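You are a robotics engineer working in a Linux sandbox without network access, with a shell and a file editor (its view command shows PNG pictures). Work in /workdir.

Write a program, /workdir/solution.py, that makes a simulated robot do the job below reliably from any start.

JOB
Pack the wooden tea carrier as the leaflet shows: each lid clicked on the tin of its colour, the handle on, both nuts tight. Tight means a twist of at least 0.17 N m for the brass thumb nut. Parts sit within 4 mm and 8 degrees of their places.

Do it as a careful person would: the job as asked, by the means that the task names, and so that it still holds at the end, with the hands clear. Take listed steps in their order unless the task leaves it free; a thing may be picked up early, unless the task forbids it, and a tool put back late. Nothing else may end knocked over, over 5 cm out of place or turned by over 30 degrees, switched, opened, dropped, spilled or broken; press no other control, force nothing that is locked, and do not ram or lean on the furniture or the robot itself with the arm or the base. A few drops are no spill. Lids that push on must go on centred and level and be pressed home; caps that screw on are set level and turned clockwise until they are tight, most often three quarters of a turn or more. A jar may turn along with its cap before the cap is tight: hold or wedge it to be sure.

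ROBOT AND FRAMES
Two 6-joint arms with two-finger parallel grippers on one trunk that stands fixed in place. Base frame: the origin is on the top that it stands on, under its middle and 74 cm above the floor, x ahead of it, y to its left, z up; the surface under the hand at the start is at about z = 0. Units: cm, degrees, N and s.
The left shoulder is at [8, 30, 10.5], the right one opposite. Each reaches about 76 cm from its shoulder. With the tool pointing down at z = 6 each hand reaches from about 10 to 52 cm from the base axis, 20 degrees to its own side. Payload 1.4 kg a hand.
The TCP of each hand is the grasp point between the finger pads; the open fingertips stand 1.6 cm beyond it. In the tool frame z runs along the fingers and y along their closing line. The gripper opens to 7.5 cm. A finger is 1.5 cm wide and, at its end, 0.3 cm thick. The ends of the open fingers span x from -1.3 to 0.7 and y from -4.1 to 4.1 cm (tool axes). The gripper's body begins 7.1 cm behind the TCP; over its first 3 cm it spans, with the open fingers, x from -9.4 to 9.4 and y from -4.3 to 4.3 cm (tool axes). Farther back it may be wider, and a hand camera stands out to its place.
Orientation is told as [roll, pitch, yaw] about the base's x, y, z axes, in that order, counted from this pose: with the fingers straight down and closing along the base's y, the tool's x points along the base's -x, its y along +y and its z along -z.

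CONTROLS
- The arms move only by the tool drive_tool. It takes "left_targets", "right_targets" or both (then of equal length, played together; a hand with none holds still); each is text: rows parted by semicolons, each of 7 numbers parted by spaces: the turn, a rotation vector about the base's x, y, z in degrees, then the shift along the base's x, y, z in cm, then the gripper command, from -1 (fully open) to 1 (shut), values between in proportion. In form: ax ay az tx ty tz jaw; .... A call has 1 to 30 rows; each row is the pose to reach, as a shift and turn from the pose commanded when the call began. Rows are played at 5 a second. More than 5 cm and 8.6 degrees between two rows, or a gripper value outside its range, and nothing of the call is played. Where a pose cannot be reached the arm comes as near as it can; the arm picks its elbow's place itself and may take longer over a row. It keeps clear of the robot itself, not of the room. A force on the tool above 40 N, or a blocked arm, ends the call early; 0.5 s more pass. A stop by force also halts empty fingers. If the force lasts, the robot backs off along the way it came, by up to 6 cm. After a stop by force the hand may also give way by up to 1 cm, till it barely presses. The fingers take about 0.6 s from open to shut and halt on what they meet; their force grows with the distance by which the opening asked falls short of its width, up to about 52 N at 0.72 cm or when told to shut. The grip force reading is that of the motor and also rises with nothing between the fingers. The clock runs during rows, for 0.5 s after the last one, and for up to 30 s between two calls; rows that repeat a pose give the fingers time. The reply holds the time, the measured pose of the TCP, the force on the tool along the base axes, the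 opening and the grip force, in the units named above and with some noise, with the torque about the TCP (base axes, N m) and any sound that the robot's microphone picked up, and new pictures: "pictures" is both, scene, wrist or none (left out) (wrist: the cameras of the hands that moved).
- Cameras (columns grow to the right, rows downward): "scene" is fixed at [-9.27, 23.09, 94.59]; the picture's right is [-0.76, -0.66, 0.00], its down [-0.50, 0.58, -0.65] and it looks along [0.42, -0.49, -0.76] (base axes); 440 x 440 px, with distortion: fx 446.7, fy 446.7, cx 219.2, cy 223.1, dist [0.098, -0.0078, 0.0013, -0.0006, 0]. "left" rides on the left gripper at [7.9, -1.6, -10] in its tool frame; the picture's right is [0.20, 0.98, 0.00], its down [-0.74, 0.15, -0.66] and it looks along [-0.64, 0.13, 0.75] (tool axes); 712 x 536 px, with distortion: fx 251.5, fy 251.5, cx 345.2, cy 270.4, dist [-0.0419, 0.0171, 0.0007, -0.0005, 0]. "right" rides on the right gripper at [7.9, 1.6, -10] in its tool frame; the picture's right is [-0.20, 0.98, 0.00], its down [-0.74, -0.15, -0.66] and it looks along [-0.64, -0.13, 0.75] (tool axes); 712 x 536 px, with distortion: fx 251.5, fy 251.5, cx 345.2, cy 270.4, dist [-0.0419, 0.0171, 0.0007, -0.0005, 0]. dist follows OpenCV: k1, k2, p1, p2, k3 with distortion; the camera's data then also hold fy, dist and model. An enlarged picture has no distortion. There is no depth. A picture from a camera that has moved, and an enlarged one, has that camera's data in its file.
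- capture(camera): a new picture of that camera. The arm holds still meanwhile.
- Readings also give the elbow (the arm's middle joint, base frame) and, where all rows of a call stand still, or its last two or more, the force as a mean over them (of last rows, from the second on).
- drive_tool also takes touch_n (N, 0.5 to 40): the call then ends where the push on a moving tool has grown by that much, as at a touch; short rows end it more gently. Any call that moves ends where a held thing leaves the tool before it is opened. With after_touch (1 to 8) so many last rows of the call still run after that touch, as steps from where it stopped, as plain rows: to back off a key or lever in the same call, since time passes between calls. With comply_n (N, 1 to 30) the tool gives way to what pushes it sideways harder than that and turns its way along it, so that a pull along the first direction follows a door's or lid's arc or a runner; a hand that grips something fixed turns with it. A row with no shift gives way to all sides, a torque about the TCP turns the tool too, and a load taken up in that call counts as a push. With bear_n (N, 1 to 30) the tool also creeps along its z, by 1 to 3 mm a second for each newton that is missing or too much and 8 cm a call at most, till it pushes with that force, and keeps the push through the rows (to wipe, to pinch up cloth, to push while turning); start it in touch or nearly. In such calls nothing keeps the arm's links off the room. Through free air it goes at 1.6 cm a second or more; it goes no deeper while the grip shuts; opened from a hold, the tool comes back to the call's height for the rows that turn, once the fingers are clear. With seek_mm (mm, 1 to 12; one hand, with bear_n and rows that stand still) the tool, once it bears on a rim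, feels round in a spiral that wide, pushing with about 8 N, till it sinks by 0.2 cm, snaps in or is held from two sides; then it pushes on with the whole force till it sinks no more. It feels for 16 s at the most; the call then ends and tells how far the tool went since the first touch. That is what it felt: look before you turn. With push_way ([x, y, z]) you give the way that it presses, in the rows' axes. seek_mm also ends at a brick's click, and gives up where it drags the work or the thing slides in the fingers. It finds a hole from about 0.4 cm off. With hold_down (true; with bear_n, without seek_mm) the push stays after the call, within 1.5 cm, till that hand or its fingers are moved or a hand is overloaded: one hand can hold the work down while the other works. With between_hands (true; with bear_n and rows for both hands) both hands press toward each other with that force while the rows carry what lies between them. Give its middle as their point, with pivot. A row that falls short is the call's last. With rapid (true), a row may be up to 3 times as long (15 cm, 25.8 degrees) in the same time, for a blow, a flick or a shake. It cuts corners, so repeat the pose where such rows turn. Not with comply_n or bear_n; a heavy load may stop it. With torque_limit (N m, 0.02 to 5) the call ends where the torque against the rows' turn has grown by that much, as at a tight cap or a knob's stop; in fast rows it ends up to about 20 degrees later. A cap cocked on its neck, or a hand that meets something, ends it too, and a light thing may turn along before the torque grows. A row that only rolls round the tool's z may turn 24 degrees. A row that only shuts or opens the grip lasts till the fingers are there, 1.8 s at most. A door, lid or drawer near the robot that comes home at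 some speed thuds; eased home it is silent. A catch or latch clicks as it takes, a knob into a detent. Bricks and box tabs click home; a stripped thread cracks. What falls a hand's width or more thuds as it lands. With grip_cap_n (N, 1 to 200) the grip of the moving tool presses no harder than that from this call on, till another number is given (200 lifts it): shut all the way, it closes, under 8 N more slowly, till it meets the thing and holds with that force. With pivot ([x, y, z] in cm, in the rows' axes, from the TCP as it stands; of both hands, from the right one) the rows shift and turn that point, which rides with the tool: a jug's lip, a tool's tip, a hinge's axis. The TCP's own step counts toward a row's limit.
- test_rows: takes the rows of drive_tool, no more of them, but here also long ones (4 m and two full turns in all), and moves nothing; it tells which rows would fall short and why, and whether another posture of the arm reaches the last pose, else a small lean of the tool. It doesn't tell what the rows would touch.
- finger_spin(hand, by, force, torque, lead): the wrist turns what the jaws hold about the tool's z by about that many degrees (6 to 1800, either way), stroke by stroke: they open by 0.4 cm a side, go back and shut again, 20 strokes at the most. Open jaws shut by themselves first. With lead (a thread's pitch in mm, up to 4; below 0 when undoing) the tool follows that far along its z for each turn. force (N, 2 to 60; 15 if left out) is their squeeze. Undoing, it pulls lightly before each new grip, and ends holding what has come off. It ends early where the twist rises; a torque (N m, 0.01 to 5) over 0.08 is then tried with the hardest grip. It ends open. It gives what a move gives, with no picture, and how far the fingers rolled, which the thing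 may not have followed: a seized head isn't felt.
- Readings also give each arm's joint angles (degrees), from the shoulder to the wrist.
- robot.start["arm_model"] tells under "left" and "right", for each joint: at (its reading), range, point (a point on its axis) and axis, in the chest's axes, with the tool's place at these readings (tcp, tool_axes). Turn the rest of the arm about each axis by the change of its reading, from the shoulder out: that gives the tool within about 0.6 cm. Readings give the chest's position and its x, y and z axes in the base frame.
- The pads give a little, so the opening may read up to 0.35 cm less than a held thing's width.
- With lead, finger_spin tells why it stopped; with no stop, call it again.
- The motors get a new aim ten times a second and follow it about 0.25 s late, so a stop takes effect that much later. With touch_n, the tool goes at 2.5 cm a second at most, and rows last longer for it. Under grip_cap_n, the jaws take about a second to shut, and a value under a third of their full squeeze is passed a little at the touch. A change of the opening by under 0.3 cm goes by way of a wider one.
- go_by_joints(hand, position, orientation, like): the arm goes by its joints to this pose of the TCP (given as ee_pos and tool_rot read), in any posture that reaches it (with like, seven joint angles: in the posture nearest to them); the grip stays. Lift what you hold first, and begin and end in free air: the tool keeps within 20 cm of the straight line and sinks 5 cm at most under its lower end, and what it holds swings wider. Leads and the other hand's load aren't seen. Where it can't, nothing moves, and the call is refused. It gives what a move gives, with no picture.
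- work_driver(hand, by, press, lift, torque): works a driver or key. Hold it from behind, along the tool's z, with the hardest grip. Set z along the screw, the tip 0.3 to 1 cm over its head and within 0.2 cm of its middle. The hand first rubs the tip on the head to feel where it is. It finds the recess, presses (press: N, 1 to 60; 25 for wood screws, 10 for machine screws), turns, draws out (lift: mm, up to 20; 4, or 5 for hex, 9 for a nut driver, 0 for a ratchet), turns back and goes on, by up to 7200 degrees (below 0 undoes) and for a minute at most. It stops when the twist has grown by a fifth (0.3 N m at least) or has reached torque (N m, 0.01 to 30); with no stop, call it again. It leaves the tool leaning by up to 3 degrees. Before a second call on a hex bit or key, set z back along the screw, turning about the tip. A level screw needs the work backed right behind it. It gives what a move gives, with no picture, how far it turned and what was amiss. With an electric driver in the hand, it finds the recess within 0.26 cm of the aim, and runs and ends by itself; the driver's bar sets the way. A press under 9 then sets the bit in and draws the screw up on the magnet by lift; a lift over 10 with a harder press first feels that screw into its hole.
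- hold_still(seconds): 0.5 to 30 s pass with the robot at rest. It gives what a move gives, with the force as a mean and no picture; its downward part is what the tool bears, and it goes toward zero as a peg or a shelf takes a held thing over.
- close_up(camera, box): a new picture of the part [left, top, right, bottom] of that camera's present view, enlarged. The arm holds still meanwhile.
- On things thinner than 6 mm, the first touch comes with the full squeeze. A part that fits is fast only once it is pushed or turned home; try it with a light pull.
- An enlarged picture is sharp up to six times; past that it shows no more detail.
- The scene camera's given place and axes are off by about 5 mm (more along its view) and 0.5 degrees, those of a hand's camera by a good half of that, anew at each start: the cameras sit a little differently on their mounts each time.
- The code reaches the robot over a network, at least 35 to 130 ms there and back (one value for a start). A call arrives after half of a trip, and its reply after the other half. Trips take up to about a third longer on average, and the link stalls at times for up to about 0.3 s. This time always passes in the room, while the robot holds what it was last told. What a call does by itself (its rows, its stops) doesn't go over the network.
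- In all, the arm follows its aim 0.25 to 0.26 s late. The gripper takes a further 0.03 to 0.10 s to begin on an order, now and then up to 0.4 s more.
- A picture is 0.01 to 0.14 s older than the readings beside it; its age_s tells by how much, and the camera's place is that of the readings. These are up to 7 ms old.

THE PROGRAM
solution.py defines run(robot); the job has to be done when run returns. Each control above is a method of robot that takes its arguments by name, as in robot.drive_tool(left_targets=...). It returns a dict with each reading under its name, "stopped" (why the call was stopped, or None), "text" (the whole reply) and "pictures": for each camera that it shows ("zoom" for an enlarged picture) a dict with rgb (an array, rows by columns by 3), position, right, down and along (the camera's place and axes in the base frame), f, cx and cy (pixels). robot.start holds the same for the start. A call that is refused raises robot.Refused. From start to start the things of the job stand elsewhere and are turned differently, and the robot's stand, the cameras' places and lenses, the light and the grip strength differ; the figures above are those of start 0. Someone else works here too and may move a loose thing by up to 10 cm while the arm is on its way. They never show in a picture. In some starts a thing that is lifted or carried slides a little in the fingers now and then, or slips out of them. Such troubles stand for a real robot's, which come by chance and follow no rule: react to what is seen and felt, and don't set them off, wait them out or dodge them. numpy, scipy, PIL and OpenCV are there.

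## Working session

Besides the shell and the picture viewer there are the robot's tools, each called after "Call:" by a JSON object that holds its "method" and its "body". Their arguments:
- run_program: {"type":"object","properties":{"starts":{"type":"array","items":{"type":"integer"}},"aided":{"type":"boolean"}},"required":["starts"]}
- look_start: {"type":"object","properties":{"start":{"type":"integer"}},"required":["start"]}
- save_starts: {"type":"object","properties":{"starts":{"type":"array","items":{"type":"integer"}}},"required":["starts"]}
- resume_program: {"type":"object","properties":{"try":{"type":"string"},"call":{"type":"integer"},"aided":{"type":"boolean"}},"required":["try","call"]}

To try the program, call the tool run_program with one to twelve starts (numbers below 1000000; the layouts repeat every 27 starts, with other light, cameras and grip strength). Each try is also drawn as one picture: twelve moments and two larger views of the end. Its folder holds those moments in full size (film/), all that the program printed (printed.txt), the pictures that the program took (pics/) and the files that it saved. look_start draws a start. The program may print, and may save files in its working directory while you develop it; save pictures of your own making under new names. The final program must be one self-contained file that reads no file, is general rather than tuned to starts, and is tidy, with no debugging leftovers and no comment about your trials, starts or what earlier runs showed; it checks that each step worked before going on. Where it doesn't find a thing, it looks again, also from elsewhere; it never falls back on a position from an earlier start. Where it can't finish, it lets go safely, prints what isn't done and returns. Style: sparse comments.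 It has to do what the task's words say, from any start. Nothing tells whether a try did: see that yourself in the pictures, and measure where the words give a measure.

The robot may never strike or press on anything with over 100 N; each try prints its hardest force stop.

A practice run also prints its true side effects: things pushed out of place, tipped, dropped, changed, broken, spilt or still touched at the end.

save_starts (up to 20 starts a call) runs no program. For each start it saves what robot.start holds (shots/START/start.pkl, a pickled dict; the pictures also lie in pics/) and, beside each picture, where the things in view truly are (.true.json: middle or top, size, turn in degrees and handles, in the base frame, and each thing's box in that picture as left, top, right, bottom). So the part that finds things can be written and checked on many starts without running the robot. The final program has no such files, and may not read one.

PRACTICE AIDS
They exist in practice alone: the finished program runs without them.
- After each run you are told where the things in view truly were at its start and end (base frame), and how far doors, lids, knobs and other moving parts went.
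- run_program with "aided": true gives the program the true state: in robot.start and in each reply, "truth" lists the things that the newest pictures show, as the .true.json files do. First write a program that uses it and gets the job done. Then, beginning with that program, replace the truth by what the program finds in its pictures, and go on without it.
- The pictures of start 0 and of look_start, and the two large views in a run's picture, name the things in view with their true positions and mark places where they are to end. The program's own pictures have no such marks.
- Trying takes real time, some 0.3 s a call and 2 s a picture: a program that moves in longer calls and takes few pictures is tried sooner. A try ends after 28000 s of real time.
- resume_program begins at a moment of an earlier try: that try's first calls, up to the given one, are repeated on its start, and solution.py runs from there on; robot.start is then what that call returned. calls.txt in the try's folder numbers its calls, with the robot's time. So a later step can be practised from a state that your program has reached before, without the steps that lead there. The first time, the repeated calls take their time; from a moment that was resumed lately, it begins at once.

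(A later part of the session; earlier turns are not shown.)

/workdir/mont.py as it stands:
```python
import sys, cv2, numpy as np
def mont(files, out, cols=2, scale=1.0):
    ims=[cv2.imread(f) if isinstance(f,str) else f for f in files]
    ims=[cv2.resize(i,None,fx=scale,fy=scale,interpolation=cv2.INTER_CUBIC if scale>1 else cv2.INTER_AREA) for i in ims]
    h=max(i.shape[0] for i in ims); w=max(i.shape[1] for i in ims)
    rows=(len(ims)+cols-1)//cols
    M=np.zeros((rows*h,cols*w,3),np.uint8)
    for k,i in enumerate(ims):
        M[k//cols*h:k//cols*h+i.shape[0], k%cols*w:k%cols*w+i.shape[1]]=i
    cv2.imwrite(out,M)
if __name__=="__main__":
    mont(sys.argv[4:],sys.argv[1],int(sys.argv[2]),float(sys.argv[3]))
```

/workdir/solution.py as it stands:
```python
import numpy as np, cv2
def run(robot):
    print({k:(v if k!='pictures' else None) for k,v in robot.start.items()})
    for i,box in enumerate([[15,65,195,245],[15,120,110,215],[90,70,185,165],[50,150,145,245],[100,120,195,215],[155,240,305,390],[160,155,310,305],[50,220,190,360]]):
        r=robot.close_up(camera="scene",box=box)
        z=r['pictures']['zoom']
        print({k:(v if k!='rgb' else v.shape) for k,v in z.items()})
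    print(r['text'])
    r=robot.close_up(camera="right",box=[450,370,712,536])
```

View /workdir/v/a.png

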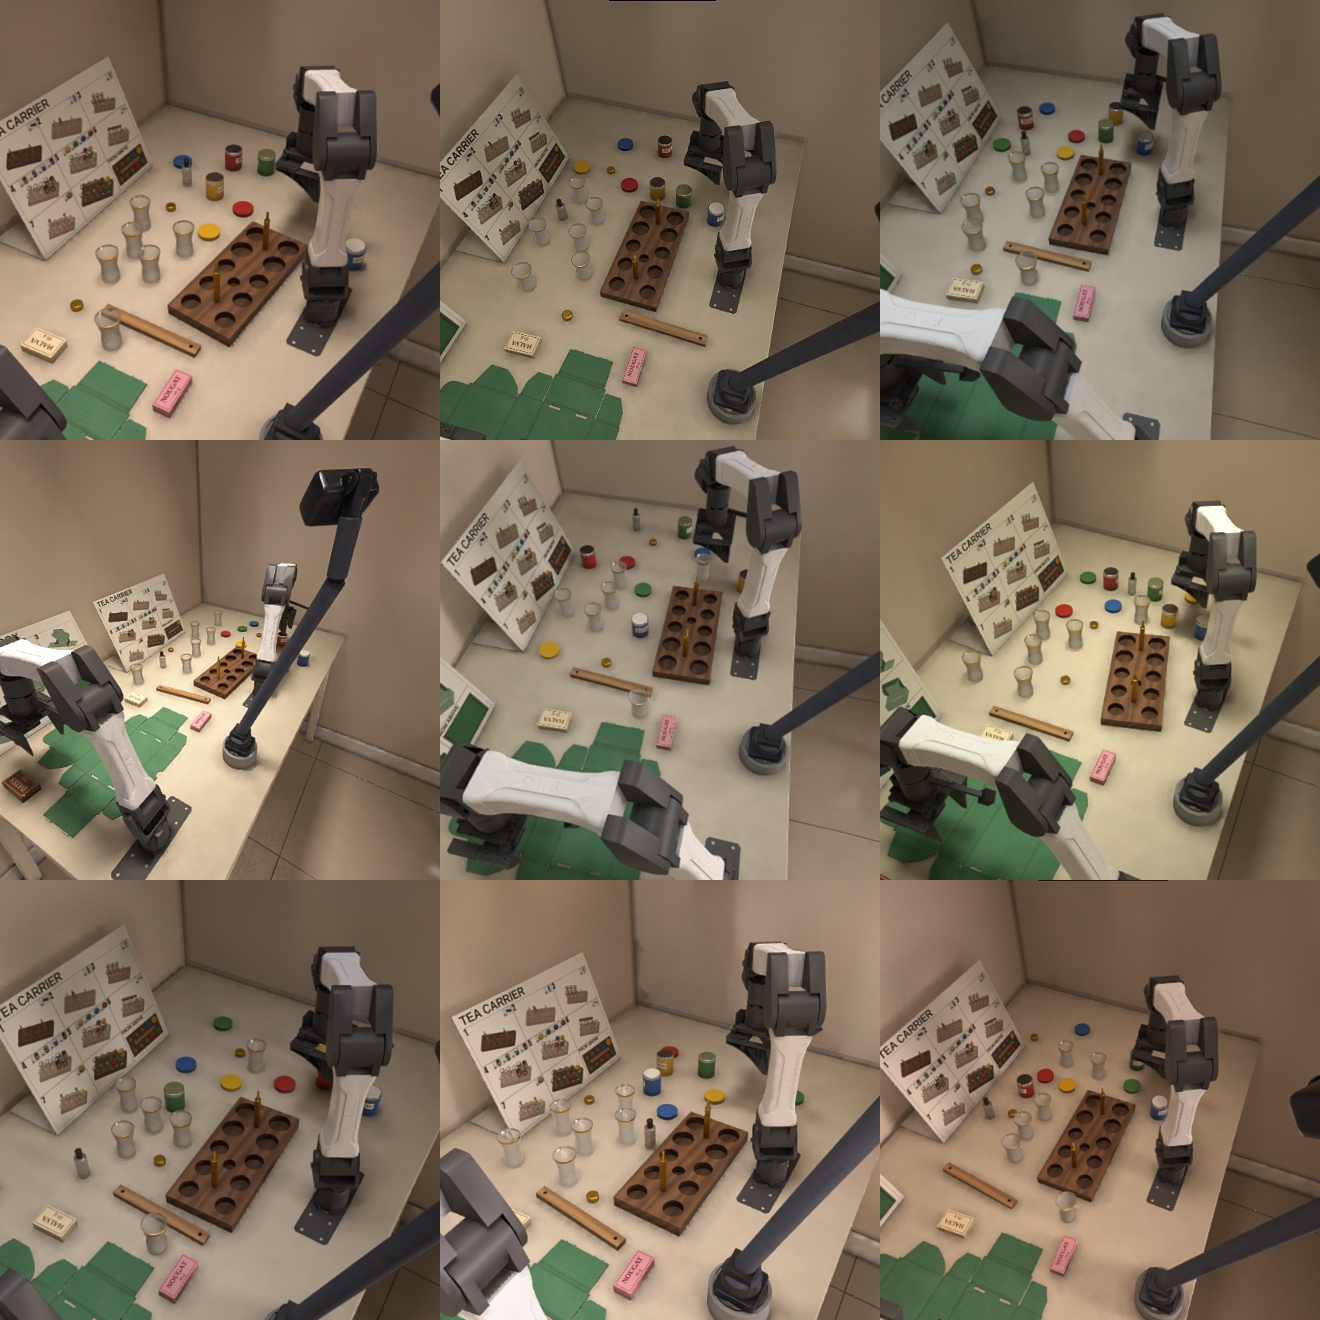

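```bash
cd /workdir && python3 mont.py v/a.png 5 0.72 $(for i in $(seq 10 26); do echo shots/$i/pics/000_scene.png; done); cat > lay.py <<'EOF'
import json, pickle, numpy as np
allp={}
for s in range(27):
    T={}
    for c in ['scene','right','left']:
        for t in json.load(open(f'shots/{s}/pics/000_{c}.true.json'))['things']:
            T[(t['name'],tuple(t['centre']))]=t
    st=pickle.load(open(f'shots/{s}/start.pkl','rb'))
    sc=st['pictures']['scene']
    car=[t for t in T.values() if 'carrier' in t['name']][0]
    bar=[t for t in T.values() if 'bar' in t['name']]
    print(s,len(T),car['centre'],car['yaw'],[(b['centre'],b['yaw']) for b in bar],np.round(sc['position']),sc['f'],st['right_ee_pos'], st['pictures']['right']['f'], st['pictures']['right']['rgb'].shape)
    for t in T.values(): allp.setdefault(t['name'],[]).append(t['centre']+t['size'])
for k,v in allp.items():
    v=np.array(v); r=np.hypot(v[:,0]-6,v[:,1]+30); a=np.degrees(np.arctan2(v[:,1]+30,v[:,0]-6))
    print(k,len(v),v.min(0),v.max(0),r.min().round(1),r.max().round(1),a.min().round(),a.max().round())
EOF
python3 lay.py; python3 -c "import matplotlib; print(matplotlib.__version__)"; pip list 2>/dev/null
```

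```text
0 16 [24.1, -17.6, 6.5] -80.0 [([49.8, 3.0, 0.7], 179.0)] [-9. 23. 95.] 446.7 [17.47, -53.34, 13.11] 251.5 (536, 712, 3)
1 16 [23.9, -30.5, 6.5] -96.0 [([33.5, -10.0, 0.7], 0.0)] [-12.  47.  87.] 573.2 [15.86, -53.93, 13.1] 251.5 (536, 712, 3)
2 16 [29.0, -30.5, 6.5] -90.0 [([18.7, -11.0, 0.7], 179.0)] [  5.  34. 101.] 444.5 [15.86, -53.97, 13.14] 251.5 (536, 712, 3)
3 16 [27.1, -30.5, 6.5] -90.0 [([33.9, -10.9, 0.7], -4.0)] [ 9. 51. 88.] 455.8 [15.86, -53.93, 13.1] 251.5 (536, 712, 3)
4 16 [22.5, -35.9, 6.5] -93.0 [([30.8, -13.7, 0.7], -171.0)] [-25.  55.  72.] 297.6 [8.6, -64.23, 13.15] 251.5 (536, 712, 3)
5 16 [22.1, -31.4, 6.5] 92.0 [([38.8, -11.0, 0.7], -5.0)] [14. 44. 90.] 419.9 [15.87, -53.96, 13.14] 251.5 (536, 712, 3)
6 16 [24.9, -28.9, 6.5] -74.0 [([43.3, -4.9, 0.7], 2.0)] [ -8.  70. 111.] 582.1 [15.85, -53.98, 13.17] 251.5 (536, 712, 3)
7 16 [26.9, -28.8, 6.5] -88.0 [([32.8, -9.6, 0.7], -1.0)] [-12.  40.  95.] 582.1 [15.85, -53.94, 13.11] 251.5 (536, 712, 3)
8 16 [22.0, -22.3, 6.5] -90.0 [([33.2, -0.4, 0.7], -6.0)] [-14.  48.  77.] 508.9 [15.83, -53.88, 13.06] 251.5 (536, 712, 3)
9 16 [29.0, -30.5, 6.5] -90.0 [([49.3, -8.3, 0.7], -7.0)] [ -1.  33. 100.] 449.3 [15.86, -53.97, 13.1] 251.5 (536, 712, 3)
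10 16 [24.2, -20.4, 6.5] -97.0 [([33.5, 0.0, 0.7], 0.0)] [-10.  46.  79.] 405.3 [15.82, -53.93, 13.1] 251.5 (536, 712, 3)
11 16 [25.0, -31.0, 6.5] -85.0 [([33.6, -8.7, 0.7], 9.0)] [15. 42. 93.] 414.7 [15.78, -53.86, 13.09] 251.5 (536, 712, 3)
12 16 [19.3, -20.7, 6.5] -90.0 [([17.1, -0.5, 0.7], -1.0)] [-14.  52.  79.] 338.6 [15.82, -53.96, 13.13] 251.5 (536, 712, 3)
13 16 [25.1, -30.5, 6.5] -77.0 [([31.8, -10.4, 0.7], -2.0)] [ -1.  29. 100.] 469.0 [15.83, -53.95, 13.12] 251.5 (536, 712, 3)
14 16 [20.9, -15.4, 6.5] 86.0 [([40.1, -5.9, 0.7], 118.0)] [-27.  70. 100.] 582.1 [39.93, -29.81, 13.05] 251.5 (536, 712, 3)
15 16 [24.5, -35.0, 6.5] -92.0 [([23.9, -13.2, 0.7], 5.0)] [-98. 135. 135.] 582.1 [15.78, -53.86, 13.09] 251.5 (536, 712, 3)
16 16 [24.1, -29.9, 6.5] -79.0 [([36.2, -5.7, 0.7], 15.0)] [ 4. 40. 91.] 507.7 [15.8, -53.92, 13.13] 251.5 (536, 712, 3)
17 16 [29.0, -30.5, 6.5] -90.0 [([29.5, -10.7, 0.7], 4.0)] [-12.  70. 105.] 582.1 [8.62, -64.23, 13.13] 251.5 (536, 712, 3)
18 16 [29.0, -30.5, 6.5] -90.0 [([31.8, -10.3, 0.7], 6.0)] [-1. 26. 97.] 502.5 [8.62, -64.25, 13.11] 251.5 (536, 712, 3)
19 16 [28.2, -30.3, 6.5] -88.0 [([28.5, -8.9, 0.7], -6.0)] [-12.  35.  84.] 478.1 [8.67, -64.18, 13.21] 251.5 (536, 712, 3)
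20 16 [22.6, -24.0, 6.5] -89.0 [([28.5, -5.0, 0.7], 0.0)] [ 1. 44. 92.] 488.8 [15.83, -53.83, 13.02] 251.5 (536, 712, 3)
21 16 [22.1, -25.0, 6.5] -89.0 [([26.9, -3.9, 0.7], -2.0)] [-13.  44.  79.] 466.9 [15.8, -53.94, 13.09] 251.5 (536, 712, 3)
22 16 [22.9, -25.6, 6.5] -81.0 [([26.5, -4.6, 0.7], -1.0)] [-10.  29.  94.] 501.6 [15.89, -53.97, 13.1] 251.5 (536, 712, 3)
23 16 [26.8, -28.9, 6.5] -91.0 [([33.5, -10.0, 0.7], 0.0)] [-4. 39. 90.] 510.8 [18.74, -62.62, 11.3] 251.5 (536, 712, 3)
24 16 [22.8, -35.0, 6.5] -90.0 [([31.4, -15.2, 0.7], -2.0)] [-57.  56.  89.] 454.3 [15.84, -53.96, 13.12] 251.5 (536, 712, 3)
25 16 [22.7, -34.0, 6.5] -93.0 [([28.5, -15.0, 0.7], 0.0)] [-34.  74. 106.] 478.7 [15.91, -53.98, 13.16] 251.5 (536, 712, 3)
26 16 [24.0, -35.5, 6.5] -90.0 [([28.1, -14.8, 0.7], -10.0)] [  7.  37. 102.] 445.4 [15.86, -53.97, 13.56] 251.5 (536, 712, 3)
wooden tea carrier 27 [ 19.3 -35.9   6.5  31.6  14.8  12.9] [ 29.  -15.4   6.5  31.6  14.8  12.9] 16.2 23.0 -20.0 44.0
tea glass 162 [ 11.4 -71.8   3.8   4.7   4.7   7.7] [64.1  6.2  3.8  4.7  4.7  7.7] 11.9 62.9 -63.0 49.0
red tin 27 [  4.6 -71.9   2.9   4.7   4.7   5.8] [ 58.6 -40.3   2.9   4.7   4.7   5.8] 17.1 57.2 -94.0 -12.0
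blue tin 27 [ -0.9 -69.1   2.9   4.7   4.7   5.8] [ 54.5 -28.3   2.9   4.7   4.7   5.8] 15.7 56.5 -104.0 3.0
green tin 26 [  4.7 -75.6   2.9   4.7   4.7   5.8] [ 49.5 -36.    2.9   4.7   4.7   5.8] 12.8 59.8 -94.0 -8.0
yellow tin 27 [  1.7 -73.2   2.9   4.7   4.7   5.8] [ 52.6 -40.    2.9   4.7   4.7   5.8] 22.5 52.7 -98.0 -26.0
tea infuser 27 [ 27.6 -73.5   3.9   2.5   2.5   7.8] [58.7 -9.8  3.9  2.5  2.5  7.8] 27.0 60.5 -50.0 24.0
wooden handle bar 27 [ 17.1 -15.2   0.7  21.6   2.4   1.3] [49.8  3.   0.7 21.6  2.4  1.3] 22.9 54.8 27.0 69.0
red lid 27 [ 26.3 -74.8   0.6   5.2   5.2   1.2] [ 54.7 -35.6   0.6   5.2   5.2   1.2] 33.0 59.3 -61.0 -10.0
blue lid 27 [ 11.6 -82.2   0.6   5.2   5.2   1.2] [ 58.1 -14.9   0.6   5.2   5.2   1.2] 23.9 61.4 -76.0 27.0
green lid 27 [  2.2 -75.8   0.6   5.2   5.2   1.2] [ 58.8 -13.7   0.6   5.2   5.2   1.2] 22.0 62.4 -100.0 25.0
yellow lid 1 [ 57.4 -55.2   0.6   5.2   5.2   1.2] [ 57.4 -55.2   0.6   5.2   5.2   1.2] 57.2 57.2 -26.0 -26.0Traceback (most recent call last):
  File "<string>", line 1, in <module>
    import matplotlib; print(matplotlib.__version__)
    ^^^^^^^^^^^^^^^^^
ModuleNotFoundError: No module named 'matplotlib'
```

View /workdir/v/a.png

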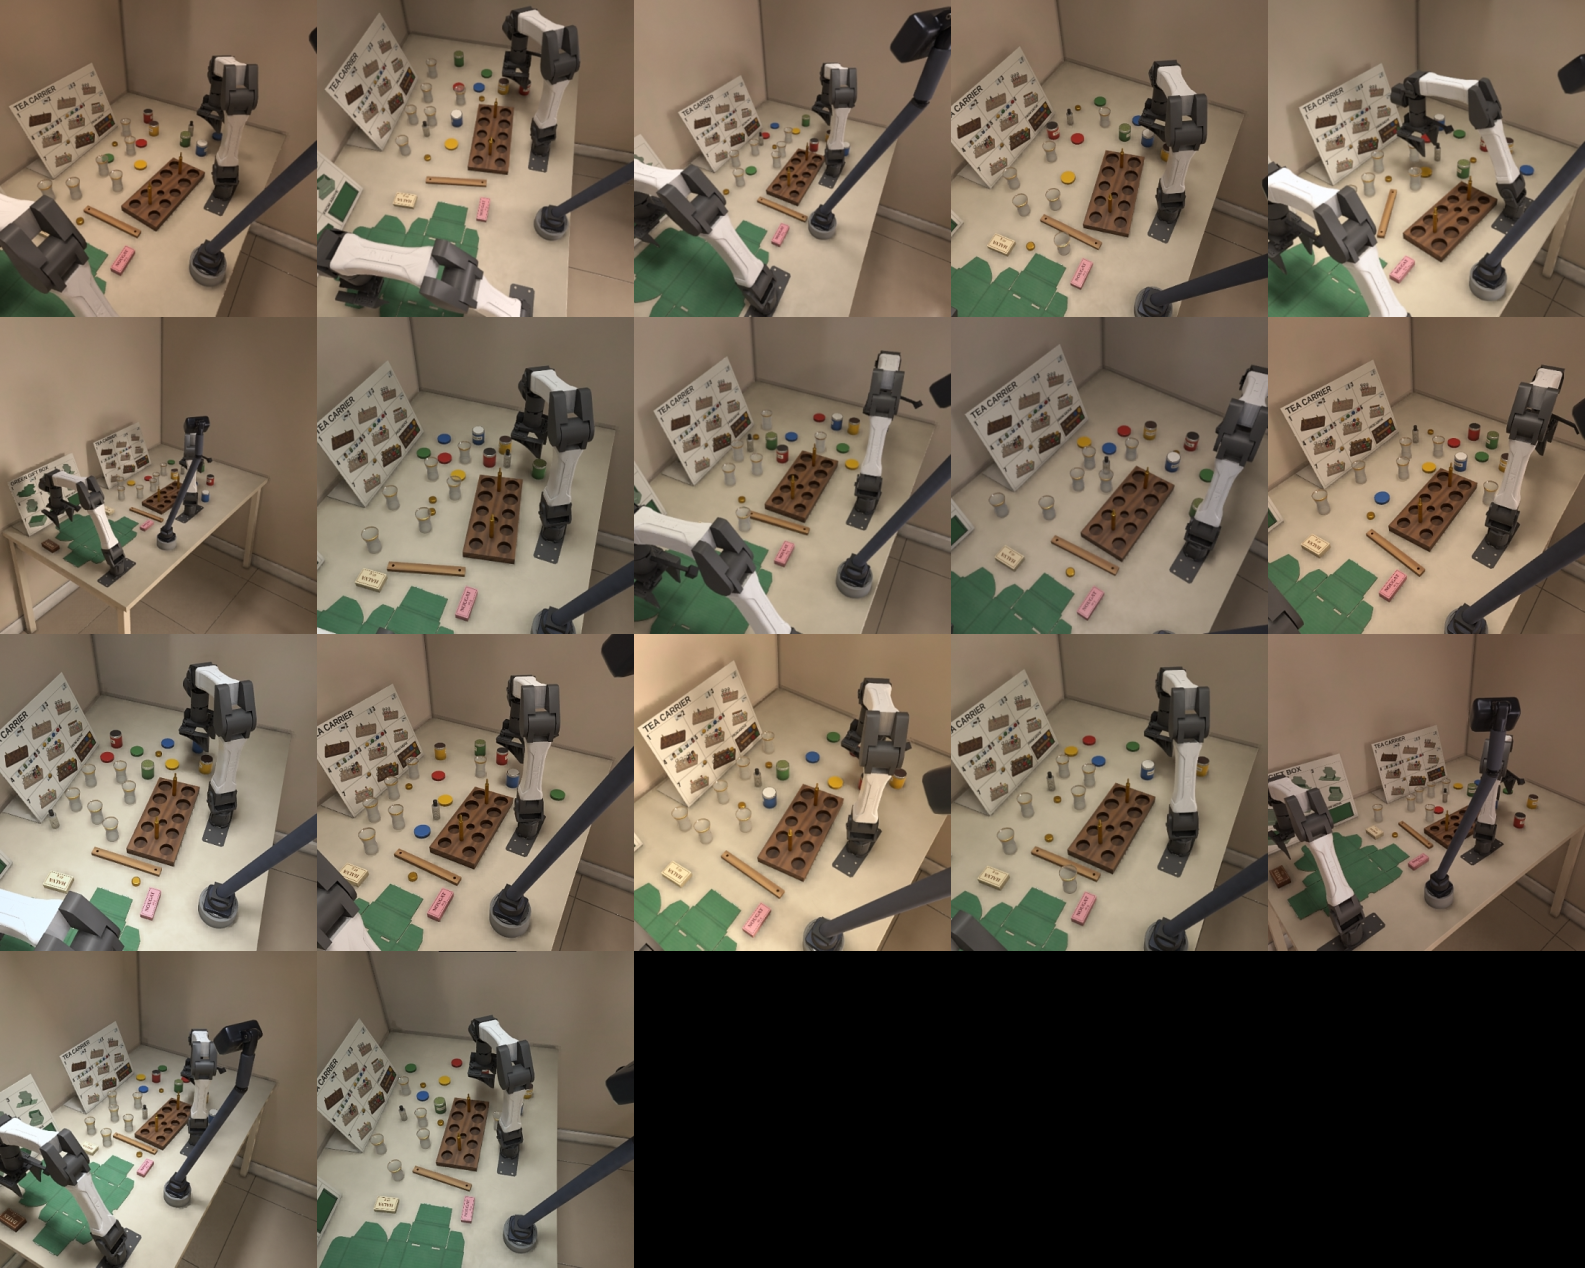

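```bash
cd /workdir && cat > kin.py <<'EOF'
import numpy as np, pickle
from scipy.spatial.transform import Rotation as Rot
np.set_printoptions(precision=3,suppress=True,linewidth=160)
st=pickle.load(open('shots/0/start.pkl','rb'))
def fk(m,q,chest=np.array([0,0,10.5])):
    R=np.eye(3); t=np.zeros(3); pts=[];axs=[]
    for i in range(7):
        a=np.array(m['axis'][i]); p=np.array(m['point'][i])
        pts.append(R@p+t+chest); axs.append(R@a)
        if not a.any(): continue
        Ri=Rot.from_rotvec(a/np.linalg.norm(a)*np.radians(q[i]-m['at'][i])).as_matrix()
        t=t+R@(p-Ri@p); R=R@Ri
    return R@np.array(m['tcp'])+t+chest, R@np.array(m['tool_axes']).T, np.array(pts), np.array(axs)
if __name__=="__main__":
    for s in [0,1,4,23]:
        st=pickle.load(open(f'shots/{s}/start.pkl','rb'))
        for h in ['left','right']:
            m=st['arm_model'][h]
            p,R,pts,axs=fk(m,[0,0,0,90,90,90,0])
            print(s,h,p,R.round(3).tolist(), st['chest position'])
            if s==0: print(np.hstack([pts,axs]))
EOF
python3 kin.py; cat runs/001_start0/calls.txt; python3 --version
```

```text
0 left [28.1   30.007 18.868] [[-1.0, -0.0, 0.0], [-0.0, 1.0, 0.0], [-0.0, 0.0, -1.0]] [0.01, -0.0, 10.51]
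[[ 6.    30.     6.41   0.     0.    -1.   ]
 [ 8.    29.999 10.5   -0.     1.     0.   ]
 [ 8.    29.999 10.5    0.     0.     0.   ]
 [ 7.998 29.999 36.901 -0.     1.    -0.   ]
 [32.494 30.003 42.899 -0.     1.     0.   ]
 [36.452 30.001 35.502  1.     0.     0.   ]
 [32.497 30.002 31.969 -0.    -0.     1.   ]]
0 right [ 28.1   -29.999  18.868] [[-1.0, 0.0, -0.0], [0.0, 1.0, 0.0], [-0.0, 0.0, -1.0]] [0.01, -0.0, 10.51]
[[  6.    -30.      6.41    0.      0.      1.   ]
 [  8.006 -29.996  10.5     0.      1.      0.   ]
 [  8.006 -29.996  10.5     0.      0.      0.   ]
 [  8.005 -29.998  36.906   0.      1.      0.   ]
 [ 32.501 -30.     42.907   0.      1.      0.   ]
 [ 36.451 -30.005  35.503  -1.     -0.     -0.   ]
 [ 32.496 -30.     31.977  -0.      0.     -1.   ]]
1 left [28.099 30.004 18.878] [[-1.0, -0.0, 0.0], [-0.0, 1.0, 0.0], [-0.0, -0.0, -1.0]] [0.01, 0.0, 10.51]
1 right [ 28.096 -29.998  18.877] [[-1.0, 0.0, 0.0], [0.0, 1.0, 0.0], [-0.0, 0.0, -1.0]] [0.01, 0.0, 10.51]
4 left [28.094 29.999 18.878] [[-1.0, -0.0, 0.0], [-0.0, 1.0, 0.0], [-0.0, 0.0, -1.0]] [-0.0, -0.0, 10.51]
4 right [ 28.097 -30.001  18.873] [[-1.0, 0.0, 0.0], [0.0, 1.0, -0.0], [-0.0, -0.0, -1.0]] [-0.0, -0.0, 10.51]
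23 left [28.099 29.997 18.872] [[-1.0, 0.0, -0.0], [0.0, 1.0, -0.0], [0.0, -0.0, -1.0]] [0.01, 0.01, 10.5]
23 right [ 28.095 -30.001  18.871] [[-1.0, -0.0, -0.0], [-0.0, 1.0, -0.0], [0.0, -0.0, -1.0]] [0.01, 0.01, 10.5]
1 0.1 s close_up
2 0.2 s close_up
3 0.3 s close_up
4 0.4 s close_up
5 0.5 s close_up
6 0.6 s close_up
7 0.7 s close_up
8 0.7 s close_up
9 0.8 s close_up
Python 3.13.15
```

```bash
cd /workdir && cat > kin2.py <<'EOF'
import numpy as np
from scipy.spatial.transform import Rotation as Rot
from kin import fk, st
DOWN=np.diag([-1.,1,-1])
def rx(a): return Rot.from_euler('x',a,degrees=True).as_matrix()
def ry(a): return Rot.from_euler('y',a,degrees=True).as_matrix()
def rz(a): return Rot.from_euler('z',a,degrees=True).as_matrix()
def ik(p,R):
    W=p-4.4*R[:,0]-16.63*R[:,2]
    d=W[:2]-[6,-30]
    q1=np.degrees(np.arctan2(d[1],d[0]))
    L=rz(-q1)@R
    z=L[:,2]
    side=np.degrees(np.arcsin(np.clip(z[1],-1,1)))
    lean=np.degrees(np.arctan2(z[0],-z[2]))
    E=rx(-side)@ry(lean)@L@DOWN
    q6=-np.degrees(np.arctan2(E[1,0],E[0,0]))
    a=np.radians(lean)
    u,v=np.hypot(*d)-2-7.4*np.sin(a),W[2]-10.5+7.4*np.cos(a)
    l1,l2=26.4,np.hypot(24.5,6)
    c=(u*u+v*v-l1*l1-l2*l2)/(2*l1*l2)
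    if abs(c)>1: return None
    b=np.arccos(c)
    q2=np.degrees(np.arctan2(u,v)-np.arctan2(l2*np.sin(b),l1+l2*np.cos(b)))
    q3=np.degrees(b+np.arctan2(6,24.5))
    return np.array([q1,q2,q3,270-lean-q2-q3-90,90-side,q6])
LO=np.array([-148,-88,2,-88,2,-118]);HI=np.array([173,118,175,88,178,118])
if __name__=="__main__":
    m=st['arm_model']['right']
    for q in [[10,20,0,80,60,100,30],[-55,2,0,101,76,70,-55],[30,50,0,40,40,90,100]]:
        p,R,_,_=fk(m,q); print(q,ik(p,R))
    for z in [2,7,12,15,18,22,26,30]:
        for q6 in [0,90]:
            out=[]
            for r in range(8,68,3):
                ok=[]
                for t in range(-30,80,2):
                    q=ik(np.array([6+r,-30,z]),ry(-t)@rz(q6)@DOWN)
                    if q is not None and (q>LO+2).all() and (q<HI-2).all() and q[2]>25: ok.append(t)
                out.append(f"{min(ok)}:{max(ok)}" if ok else '-')
            print(z,q6,' '.join(f"{o:>6}" for o in out))
    print('    ',' '.join(f"{r:>6}" for r in range(8,68,3)))
EOF
python3 kin2.py
```

```text
[10, 20, 0, 80, 60, 100, 30] [ 9.995 20.014 79.986 60.002 99.996 30.002]
[-55, 2, 0, 101, 76, 70, -55] [-54.992   1.999 100.998  76.004  69.999 -54.987]
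[30, 50, 0, 40, 40, 90, 100] [ 29.994  50.043  39.932  40.028  89.995 100.002]
2 0 -30:34 -30:40 -30:46 -30:52 -30:52 -30:54 -30:58 -28:64 -24:70 -18:78 -14:78  -8:78  -4:78   2:78  10:78  16:78  24:78  30:78  36:78  44:78
2 90 -30:78 -30:78 -30:78 -30:44 -30:44 -30:46 -30:50 -30:54 -26:62 -22:72 -18:74 -14:76 -10:78  -6:78   0:78   6:78  14:78  20:78  26:78  34:78
7 0 -30:40 -30:46 -30:52 -30:58 -30:66 -26:68 -22:68 -18:72 -16:78 -12:78  -6:78  -2:78   2:78   8:78  14:78  20:78  28:78  34:78  40:78  48:78
7 90 -30:78 -30:78 -30:78 -30:64 -28:58 -26:58 -24:60 -20:64 -18:68 -14:78 -12:78  -8:78  -4:78   0:78   4:78  10:78  18:78  24:78  30:78  38:78
12 0  -6:42 -14:54 -16:58 -16:64 -16:72 -14:78 -12:78  -8:78  -6:78  -2:78   0:78   4:78   8:78  14:78  20:78  26:78  32:78  38:78  44:78  52:78
12 90      -  -2:36  -8:56 -12:78 -12:70 -12:70 -12:70 -10:74  -8:78  -6:78  -4:78   0:78   2:78   6:78  10:78  16:78  22:78  28:78  36:78  42:78
15 0  16:42   4:54  -2:64  -4:68  -6:76  -4:78  -4:78  -2:78   0:78   2:78   6:78  10:78  14:78  18:78  24:78  30:78  36:78  42:78  48:78  54:78
15 90      -  14:30   4:54   0:78  -4:74  -4:78  -4:78  -4:78  -2:78   0:78   2:78   4:78   8:78  10:78  14:78  20:78  26:78  32:78  38:78  44:78
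18 0  28:42  16:54  10:68   6:74   4:78   4:78   4:78   4:78   6:78   8:78  12:78  14:78  18:78  22:78  28:78  34:78  40:78  46:78  52:78  58:78
18 90      -      -  16:50  10:78   6:78   4:78   4:78   4:78   4:78   6:78   6:78  10:78  12:78  14:78  18:78  24:78  30:78  36:78  42:78  48:78
22 0  40:42  30:54  24:68  18:78  16:78  14:78  14:78  14:78  14:78  16:78  18:78  22:78  24:78  28:78  34:78  40:78  46:78  50:78  56:78  62:78
22 90      -      -  30:44  20:78  16:78  14:78  12:78  12:78  12:78  12:78  14:78  16:78  18:78  20:78  24:78  30:78  36:78  40:78  46:78  54:78
26 0      -  40:54  34:68  28:78  26:78  24:78  22:78  22:78  24:78  24:78  26:78  28:78  32:78  36:78  42:78  46:78  52:78  56:78  62:78  68:78
26 90      -      -      -  32:78  26:78  22:78  20:78  20:78  20:78  20:78  20:78  22:78  24:78  28:78  30:78  36:78  42:78  46:78  52:78  58:78
30 0      -  48:54  42:68  38:78  36:78  32:78  32:78  30:78  32:78  32:78  34:78  36:78  38:78  44:78  48:78  52:78  58:78  62:78  68:78  74:78
30 90      -      -      -  42:78  34:78  32:78  30:78  28:78  28:78  28:78  28:78  30:78  32:78  34:78  38:78  42:78  48:78  54:78  58:78  64:78
          8     11     14     17     20     23     26     29     32     35     38     41     44     47     50     53     56     59     62     65
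```

```bash
cd /workdir && cat > base0.py <<'EOF'
import numpy as np, cv2, pickle
from scipy.spatial.transform import Rotation as Rot
np.set_printoptions(precision=2,suppress=True,linewidth=160)
DOWN=np.diag([-1.,1,-1])
def rx(a): return Rot.from_euler('x',a,degrees=True).as_matrix()
def ry(a): return Rot.from_euler('y',a,degrees=True).as_matrix()
def rz(a): return Rot.from_euler('z',a,degrees=True).as_matrix()
def fk(q):
    A=rz(q[0]); p=np.array([6,-30,10.5])+A@[2,0,0]
    A=A@ry(q[1]); p=p+A@[0,0,26.4]
    A=A@ry(q[2]-90); p=p+A@[24.5,0,6]
    A=A@ry(q[3]-90); p=p+A@[0,0,-7.4]
    A=A@rx(90-q[4])@rz(-q[5])@DOWN
    return p+A@[4.4,0,16.63],A
def ik(p,R):
    W=p-4.4*R[:,0]-16.63*R[:,2]
    d=W[:2]-[6,-30]
    q1=np.degrees(np.arctan2(d[1],d[0]))
    L=rz(-q1)@R
    z=L[:,2]
    side=np.degrees(np.arcsin(np.clip(z[1],-1,1)))
    lean=np.degrees(np.arctan2(z[0],-z[2]))
    E=rx(-side)@ry(lean)@L@DOWN
    q6=-np.degrees(np.arctan2(E[1,0],E[0,0]))
    a=np.radians(lean)
    u,v=np.hypot(*d)-2-7.4*np.sin(a),W[2]-10.5+7.4*np.cos(a)
    l1,l2=26.4,np.hypot(24.5,6)
    c=(u*u+v*v-l1*l1-l2*l2)/(2*l1*l2)
    if abs(c)>1: return None
    b=np.arccos(c)
    q2=np.degrees(np.arctan2(u,v)-np.arctan2(l2*np.sin(b),l1+l2*np.cos(b)))
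    q3=np.degrees(b+np.arctan2(6,24.5))
    return np.array([q1,q2,q3,180-lean-q2-q3,90-side,q6])
class Arm:
    def __init__(s,robot):
        s.r=robot; s.log=[]; s.n=0; s.take(robot.start,'start',{}); s.cp,s.cR=s.p.copy(),s.R.copy(); s.jaw=-1
    def take(s,rep,name,kw):
        e={k:v for k,v in rep.items() if k!='pictures'}
        e['pictures']={c:{k:v for k,v in d.items() if k!='rgb'} for c,d in (rep.get('pictures') or {}).items()}
        e['call']=s.n; e['name']=name; e['kw']=kw; s.n+=1
        if hasattr(s,'cp'): e['cmd']=(s.cp.copy(),s.cR.copy())
        s.log.append(e); s.rep=rep
        if 'right_ee_pos' in rep:
            s.p=np.array(rep['right_ee_pos']); s.R=Rot.from_euler('xyz',rep['right_tool_rot'],degrees=True).as_matrix()@DOWN
            s.q=np.delete(rep['right_joint angles'],2)
        return rep
    def call(s,name,**kw): return s.take(getattr(s.r,name)(**kw),name,kw)
    def rows(s,poses,**kw):
        for i in range(0,len(poses),30):
            ch=poses[i:i+30]
            txt=';'.join(' '.join('%.3f'%v for v in [*Rot.from_matrix(R@s.cR.T).as_rotvec(degrees=True),*(p-s.cp),s.jaw]) for p,R in ch)
            s.cp,s.cR=ch[-1]
            k=dict(kw)
            if i+30<len(poses): k.pop('pictures',None)
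            rep=s.call('drive_tool',right_targets=txt,**k)
            if rep['stopped']: print('STOP',rep['stopped']); break
        return rep
    def goq(s,q,**kw):
        q0=ik(s.cp,s.cR); q=np.array(q,float); n=1
        while 1:
            P=[fk(q0+(q-q0)*t) for t in np.linspace(0,1,n+1)]
            if all(np.linalg.norm(a[0]-b[0])<4 and Rot.from_matrix(a[1]@b[1].T).magnitude()<np.radians(8) for a,b in zip(P,P[1:])): break
            n+=1
        return s.rows(P[1:]+[P[-1]],**kw)
    def go(s,p,R,**kw): return s.goq(ik(np.array(p,float),R),**kw)
    def save(s): pickle.dump(s.log,open('log.pkl','wb'))
    def err(s): return np.r_[s.p-s.cp,ik(s.p,s.R)-ik(s.cp,s.cR)]
def scene_box(st,p,half):
    c=st['pictures']['scene']; d=np.array(p)-c['position']
    u,v=c['cx']+c['f']*(d@c['right'])/(d@c['along']),c['cy']+c['f']*(d@c['down'])/(d@c['along'])
    return [int(max(0,u-half)),int(max(0,v-half)),int(min(440,u+half)),int(min(440,v+half))]
EOF
cat base0.py > solution.py; cat >> solution.py <<'EOF'
def run(robot):
    a=Arm(robot)
    try:
        print(fk(a.q)[0],a.p)
        print({k:v for k,v in robot.start['pictures']['right'].items() if k!='rgb'})
        Q=[[-55,0,88,80,90,-55],[-20,-15,100,80,90,0],[0,-25,110,82,90,0],[0,-10,95,84,90,0],[20,-10,95,84,90,-20],[-20,-10,95,84,90,20],
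           [-25,0,88,85,90,-90],[-25,0,88,85,110,-90],[-25,0,88,85,70,-90],[0,0,80,85,90,-90],[0,0,70,85,50,-90],[0,0,70,85,130,-90],[0,0,70,85,90,0],
           [25,0,88,85,90,90],[25,0,88,85,110,90],[25,0,88,85,70,90],[0,0,80,85,90,90],[0,0,70,85,50,110],[0,0,70,85,130,110],
           [20,25,60,85,90,110],[0,25,60,85,90,110],[0,25,60,85,90,0],[0,25,60,85,90,-110],[-20,25,60,85,90,-110],[-20,0,92,86,90,-20],[0,0,92,86,90,0],[0,-10,102,86,90,0],[0,0,92,86,90,0],[0,10,82,86,90,0],[0,0,92,86,90,0]]
        for q in Q:
            r=a.goq(q,pictures='wrist')
            print(q,a.p,a.err(),r['right_force'],r['right_wrist_torque'],r['time_s'])
        print(r['text'])
        for q6 in [-110,-65,-20,25,70,115]:
            a.goq([25,10,78,88,90,q6])
            a.call('close_up',camera='scene',box=scene_box(robot.start,a.p+[0,0,9],75))
        a.goq([0,0,92,86,90,0])
        for j in [-0.3,0.3,1]:
            a.jaw=j; r=a.rows([(a.cp,a.cR)]*3,pictures='wrist'); print(j,r['right_grip_width'],r['right_grip_force'])
        a.jaw=-1; a.rows([(a.cp,a.cR)]*3)
        for d in [(0.1,0,0)]*6+[(-0.1,0,0)]*6+[(0,0.1,0)]*6+[(0,-0.1,0)]*6+[(0,0,-0.1)]*8+[(0,0,0.1)]*8:
            r=a.rows([(a.cp+d,a.cR)]); print(d,a.p,a.err(),r['right_force'])
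    finally:
        a.save()
EOF
```

```text
(no output)
```

Call:
{"method": "run_program", "body": {"starts": [2], "aided": true}}

```text
start 2: the program ran to its end; ended at 116 s after 87 calls; force stops 0; side effects: none; picture: runs/004_start2/film.png
truly, at the start (base frame, cm): wooden tea carrier middle [29.0, -30.5, 6.5], turned -90.0 degrees; tea glass middle [47.3, -27.5, 3.8], turned -167.0 degrees; tea glass middle [58.3, -26.2, 3.8], turned -85.0 degrees; tea glass middle [46.7, -37.5, 3.8], turned -101.0 degrees; tea glass middle [42.9, -19.5, 3.8], turned 81.0 degrees; tea glass middle [54.5, -43.5, 3.8], turned 37.0 degrees; tea glass middle [55.4, -12.3, 3.8], turned 80.0 degrees; red tin middle [36.2, -70.0, 2.9], turned -135.0 degrees; blue tin middle [14.2, -47.4, 2.9], turned -105.0 degrees; green tin middle [24.7, -51.3, 2.9], turned 35.0 degrees; yellow tin middle [33.0, -51.8, 2.9], turned -9.0 degrees; tea infuser middle [56.5, -35.5, 3.9], turned 162.0 degrees; wooden handle bar middle [18.7, -11.0, 0.7], turned 179.0 degrees; red lid middle [42.4, -52.8, 0.6], turned -9.0 degrees; blue lid middle [49.8, -69.7, 0.6], turned -30.0 degrees; green lid middle [9.9, -59.6, 0.6], turned -125.0 degrees
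truly, at the end (base frame, cm): wooden tea carrier middle [29.0, -30.5, 6.5], turned -90.0 degrees; tea glass middle [47.3, -27.5, 3.8], turned -167.0 degrees; tea glass middle [58.3, -26.2, 3.8], turned -85.0 degrees; tea glass middle [46.7, -37.5, 3.8], turned -101.0 degrees; tea glass middle [42.9, -19.5, 3.8], turned 81.0 degrees; tea glass middle [54.5, -43.5, 3.8], turned 37.0 degrees; tea glass middle [55.4, -12.3, 3.8], turned 80.0 degrees; red tin middle [36.2, -70.0, 2.9], turned -135.0 degrees; blue tin middle [14.2, -47.4, 2.9], turned -105.0 degrees; green tin middle [24.7, -51.3, 2.9], turned 35.0 degrees; yellow tin middle [33.0, -51.8, 2.9], turned -9.0 degrees; tea infuser middle [56.5, -35.5, 3.9], turned 162.0 degrees; wooden handle bar middle [18.7, -11.0, 0.7], turned 179.0 degrees; red lid middle [42.4, -52.8, 0.6], turned -9.0 degrees; blue lid middle [49.8, -69.7, 0.6], turned -30.0 degrees; yellow lid middle [59.4, -55.5, 0.6], turned 96.0 degrees
 0.1, 0) [ 29.12 -29.42  17.85] [-0.02 -0.02 -0.02 -0.03 -0.13  0.17 -0.14 -0.   -0.13] [0.8, -0.8, 1.4]
(0, -0.1, 0) [ 29.12 -29.43  17.85] [-0.02  0.07 -0.02  0.16 -0.13  0.17 -0.14  0.    0.06] [-0.7, 0.3, -1.0]
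(0, -0.1, 0) [ 29.06 -29.52  17.86] [-0.08  0.08 -0.01  0.16 -0.26  0.27 -0.11  0.01  0.26] [3.1, -0.6, 2.3]
(0, -0.1, 0) [ 29.12 -29.62  17.85] [-0.02  0.08 -0.02  0.14 -0.13  0.17 -0.14  0.01  0.34] [-1.8, 0.6, -1.9]
(0, -0.1, 0) [ 29.08 -29.76  17.87] [-0.06  0.04 -0.    0.06 -0.21  0.2  -0.09  0.01  0.26] [1.5, -0.3, 1.5]
(0, -0.1, 0) [ 29.11 -29.81  17.87] [-0.03  0.09 -0.    0.18 -0.14  0.14 -0.09  0.01  0.28] [-1.1, 0.1, -1.0]
(0, -0.1, 0) [ 29.13 -30.    17.87] [-0.01  0.   -0.    0.05 -0.1   0.09 -0.09  0.11  0.15] [0.1, 0.4, 0.2]
(0, 0, -0.1) [ 29.11 -29.97  17.79] [-0.03  0.03  0.02  0.11 -0.14  0.08 -0.04  0.11  0.21] [0.9, 0.4, 0.7]
(0, 0, -0.1) [ 29.07 -30.03  17.68] [-0.07 -0.03  0.01 -0.02 -0.14  0.12  0.02  0.1   0.08] [1.4, 0.1, 0.6]
(0, 0, -0.1) [ 29.03 -30.    17.59] [-0.11  0.    0.02  0.06 -0.13  0.11  0.13  0.1   0.06] [0.8, -0.4, 0.8]
(0, 0, -0.1) [ 29.08 -29.96  17.5 ] [-0.06  0.04  0.03  0.15 -0.02 -0.03  0.15  0.1   0.15] [1.7, -1.3, 1.2]
(0, 0, -0.1) [ 29.07 -30.05  17.35] [-0.07 -0.05 -0.02 -0.04 -0.15  0.2  -0.05  0.1  -0.04] [1.5, -0.6, 1.3]
(0, 0, -0.1) [ 29.14 -29.98  17.31] [ 0.    0.02  0.04  0.12 -0.06 -0.04  0.    0.1   0.02] [0.4, -0.1, 0.6]
(0, 0, -0.1) [ 29.13 -30.    17.22] [-0.01  0.    0.05  0.08  0.01 -0.12  0.11  0.1  -0.02] [1.1, 0.3, 0.6]
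(0, 0, -0.1) [ 29.11 -29.96  17.11] [-0.03  0.04  0.04  0.16 -0.04 -0.05  0.09  0.1   0.06] [2.1, -0.2, 1.2]
(0, 0, 0.1) [ 29.11 -29.96  17.11] [-0.03  0.04 -0.06  0.16 -0.08  0.22 -0.14  0.1   0.06] [1.9, -0.9, 1.4]
(0, 0, 0.1) [ 29.12 -29.99  17.18] [-0.02  0.01 -0.09  0.1  -0.07  0.28 -0.21  0.1  -0.  ] [0.5, 0.0, -1.2]
(0, 0, 0.1) [ 29.17 -29.99  17.27] [ 0.03  0.01 -0.1   0.1  -0.06  0.28 -0.32  0.1  -0.  ] [-0.5, 0.3, -1.2]
(0, 0, 0.1) [ 29.2  -29.98  17.33] [ 0.06  0.02 -0.14  0.12 -0.1   0.4  -0.5   0.1   0.02] [-1.9, -0.6, -1.4]
(0, 0, 0.1) [ 29.18 -30.01  17.53] [ 0.04 -0.01 -0.04  0.04 -0.1   0.17 -0.27  0.1   0.04] [-3.2, 0.9, -2.2]
(0, 0, 0.1) [ 29.09 -29.98  17.61] [-0.05  0.02 -0.06  0.12 -0.22  0.34 -0.23  0.1   0.02] [-3.6, 0.5, -2.1]
(0, 0, 0.1) [ 29.08 -29.99  17.68] [-0.06  0.01 -0.09  0.08 -0.25  0.45 -0.3   0.1   0.08] [0.0, 0.8, -1.1]
(0, 0, 0.1) [ 29.06 -29.98  17.78] [-0.08  0.02 -0.09  0.1  -0.29  0.49 -0.3   0.1   0.1 ] [-0.5, 0.2, -2.7]
```

```bash
cd /workdir; ls runs/002*; cat runs/002*/printed.txt
```

```text
ls: cannot access 'runs/002*': No such file or directory
cat: 'runs/002*/printed.txt': No such file or directory
```

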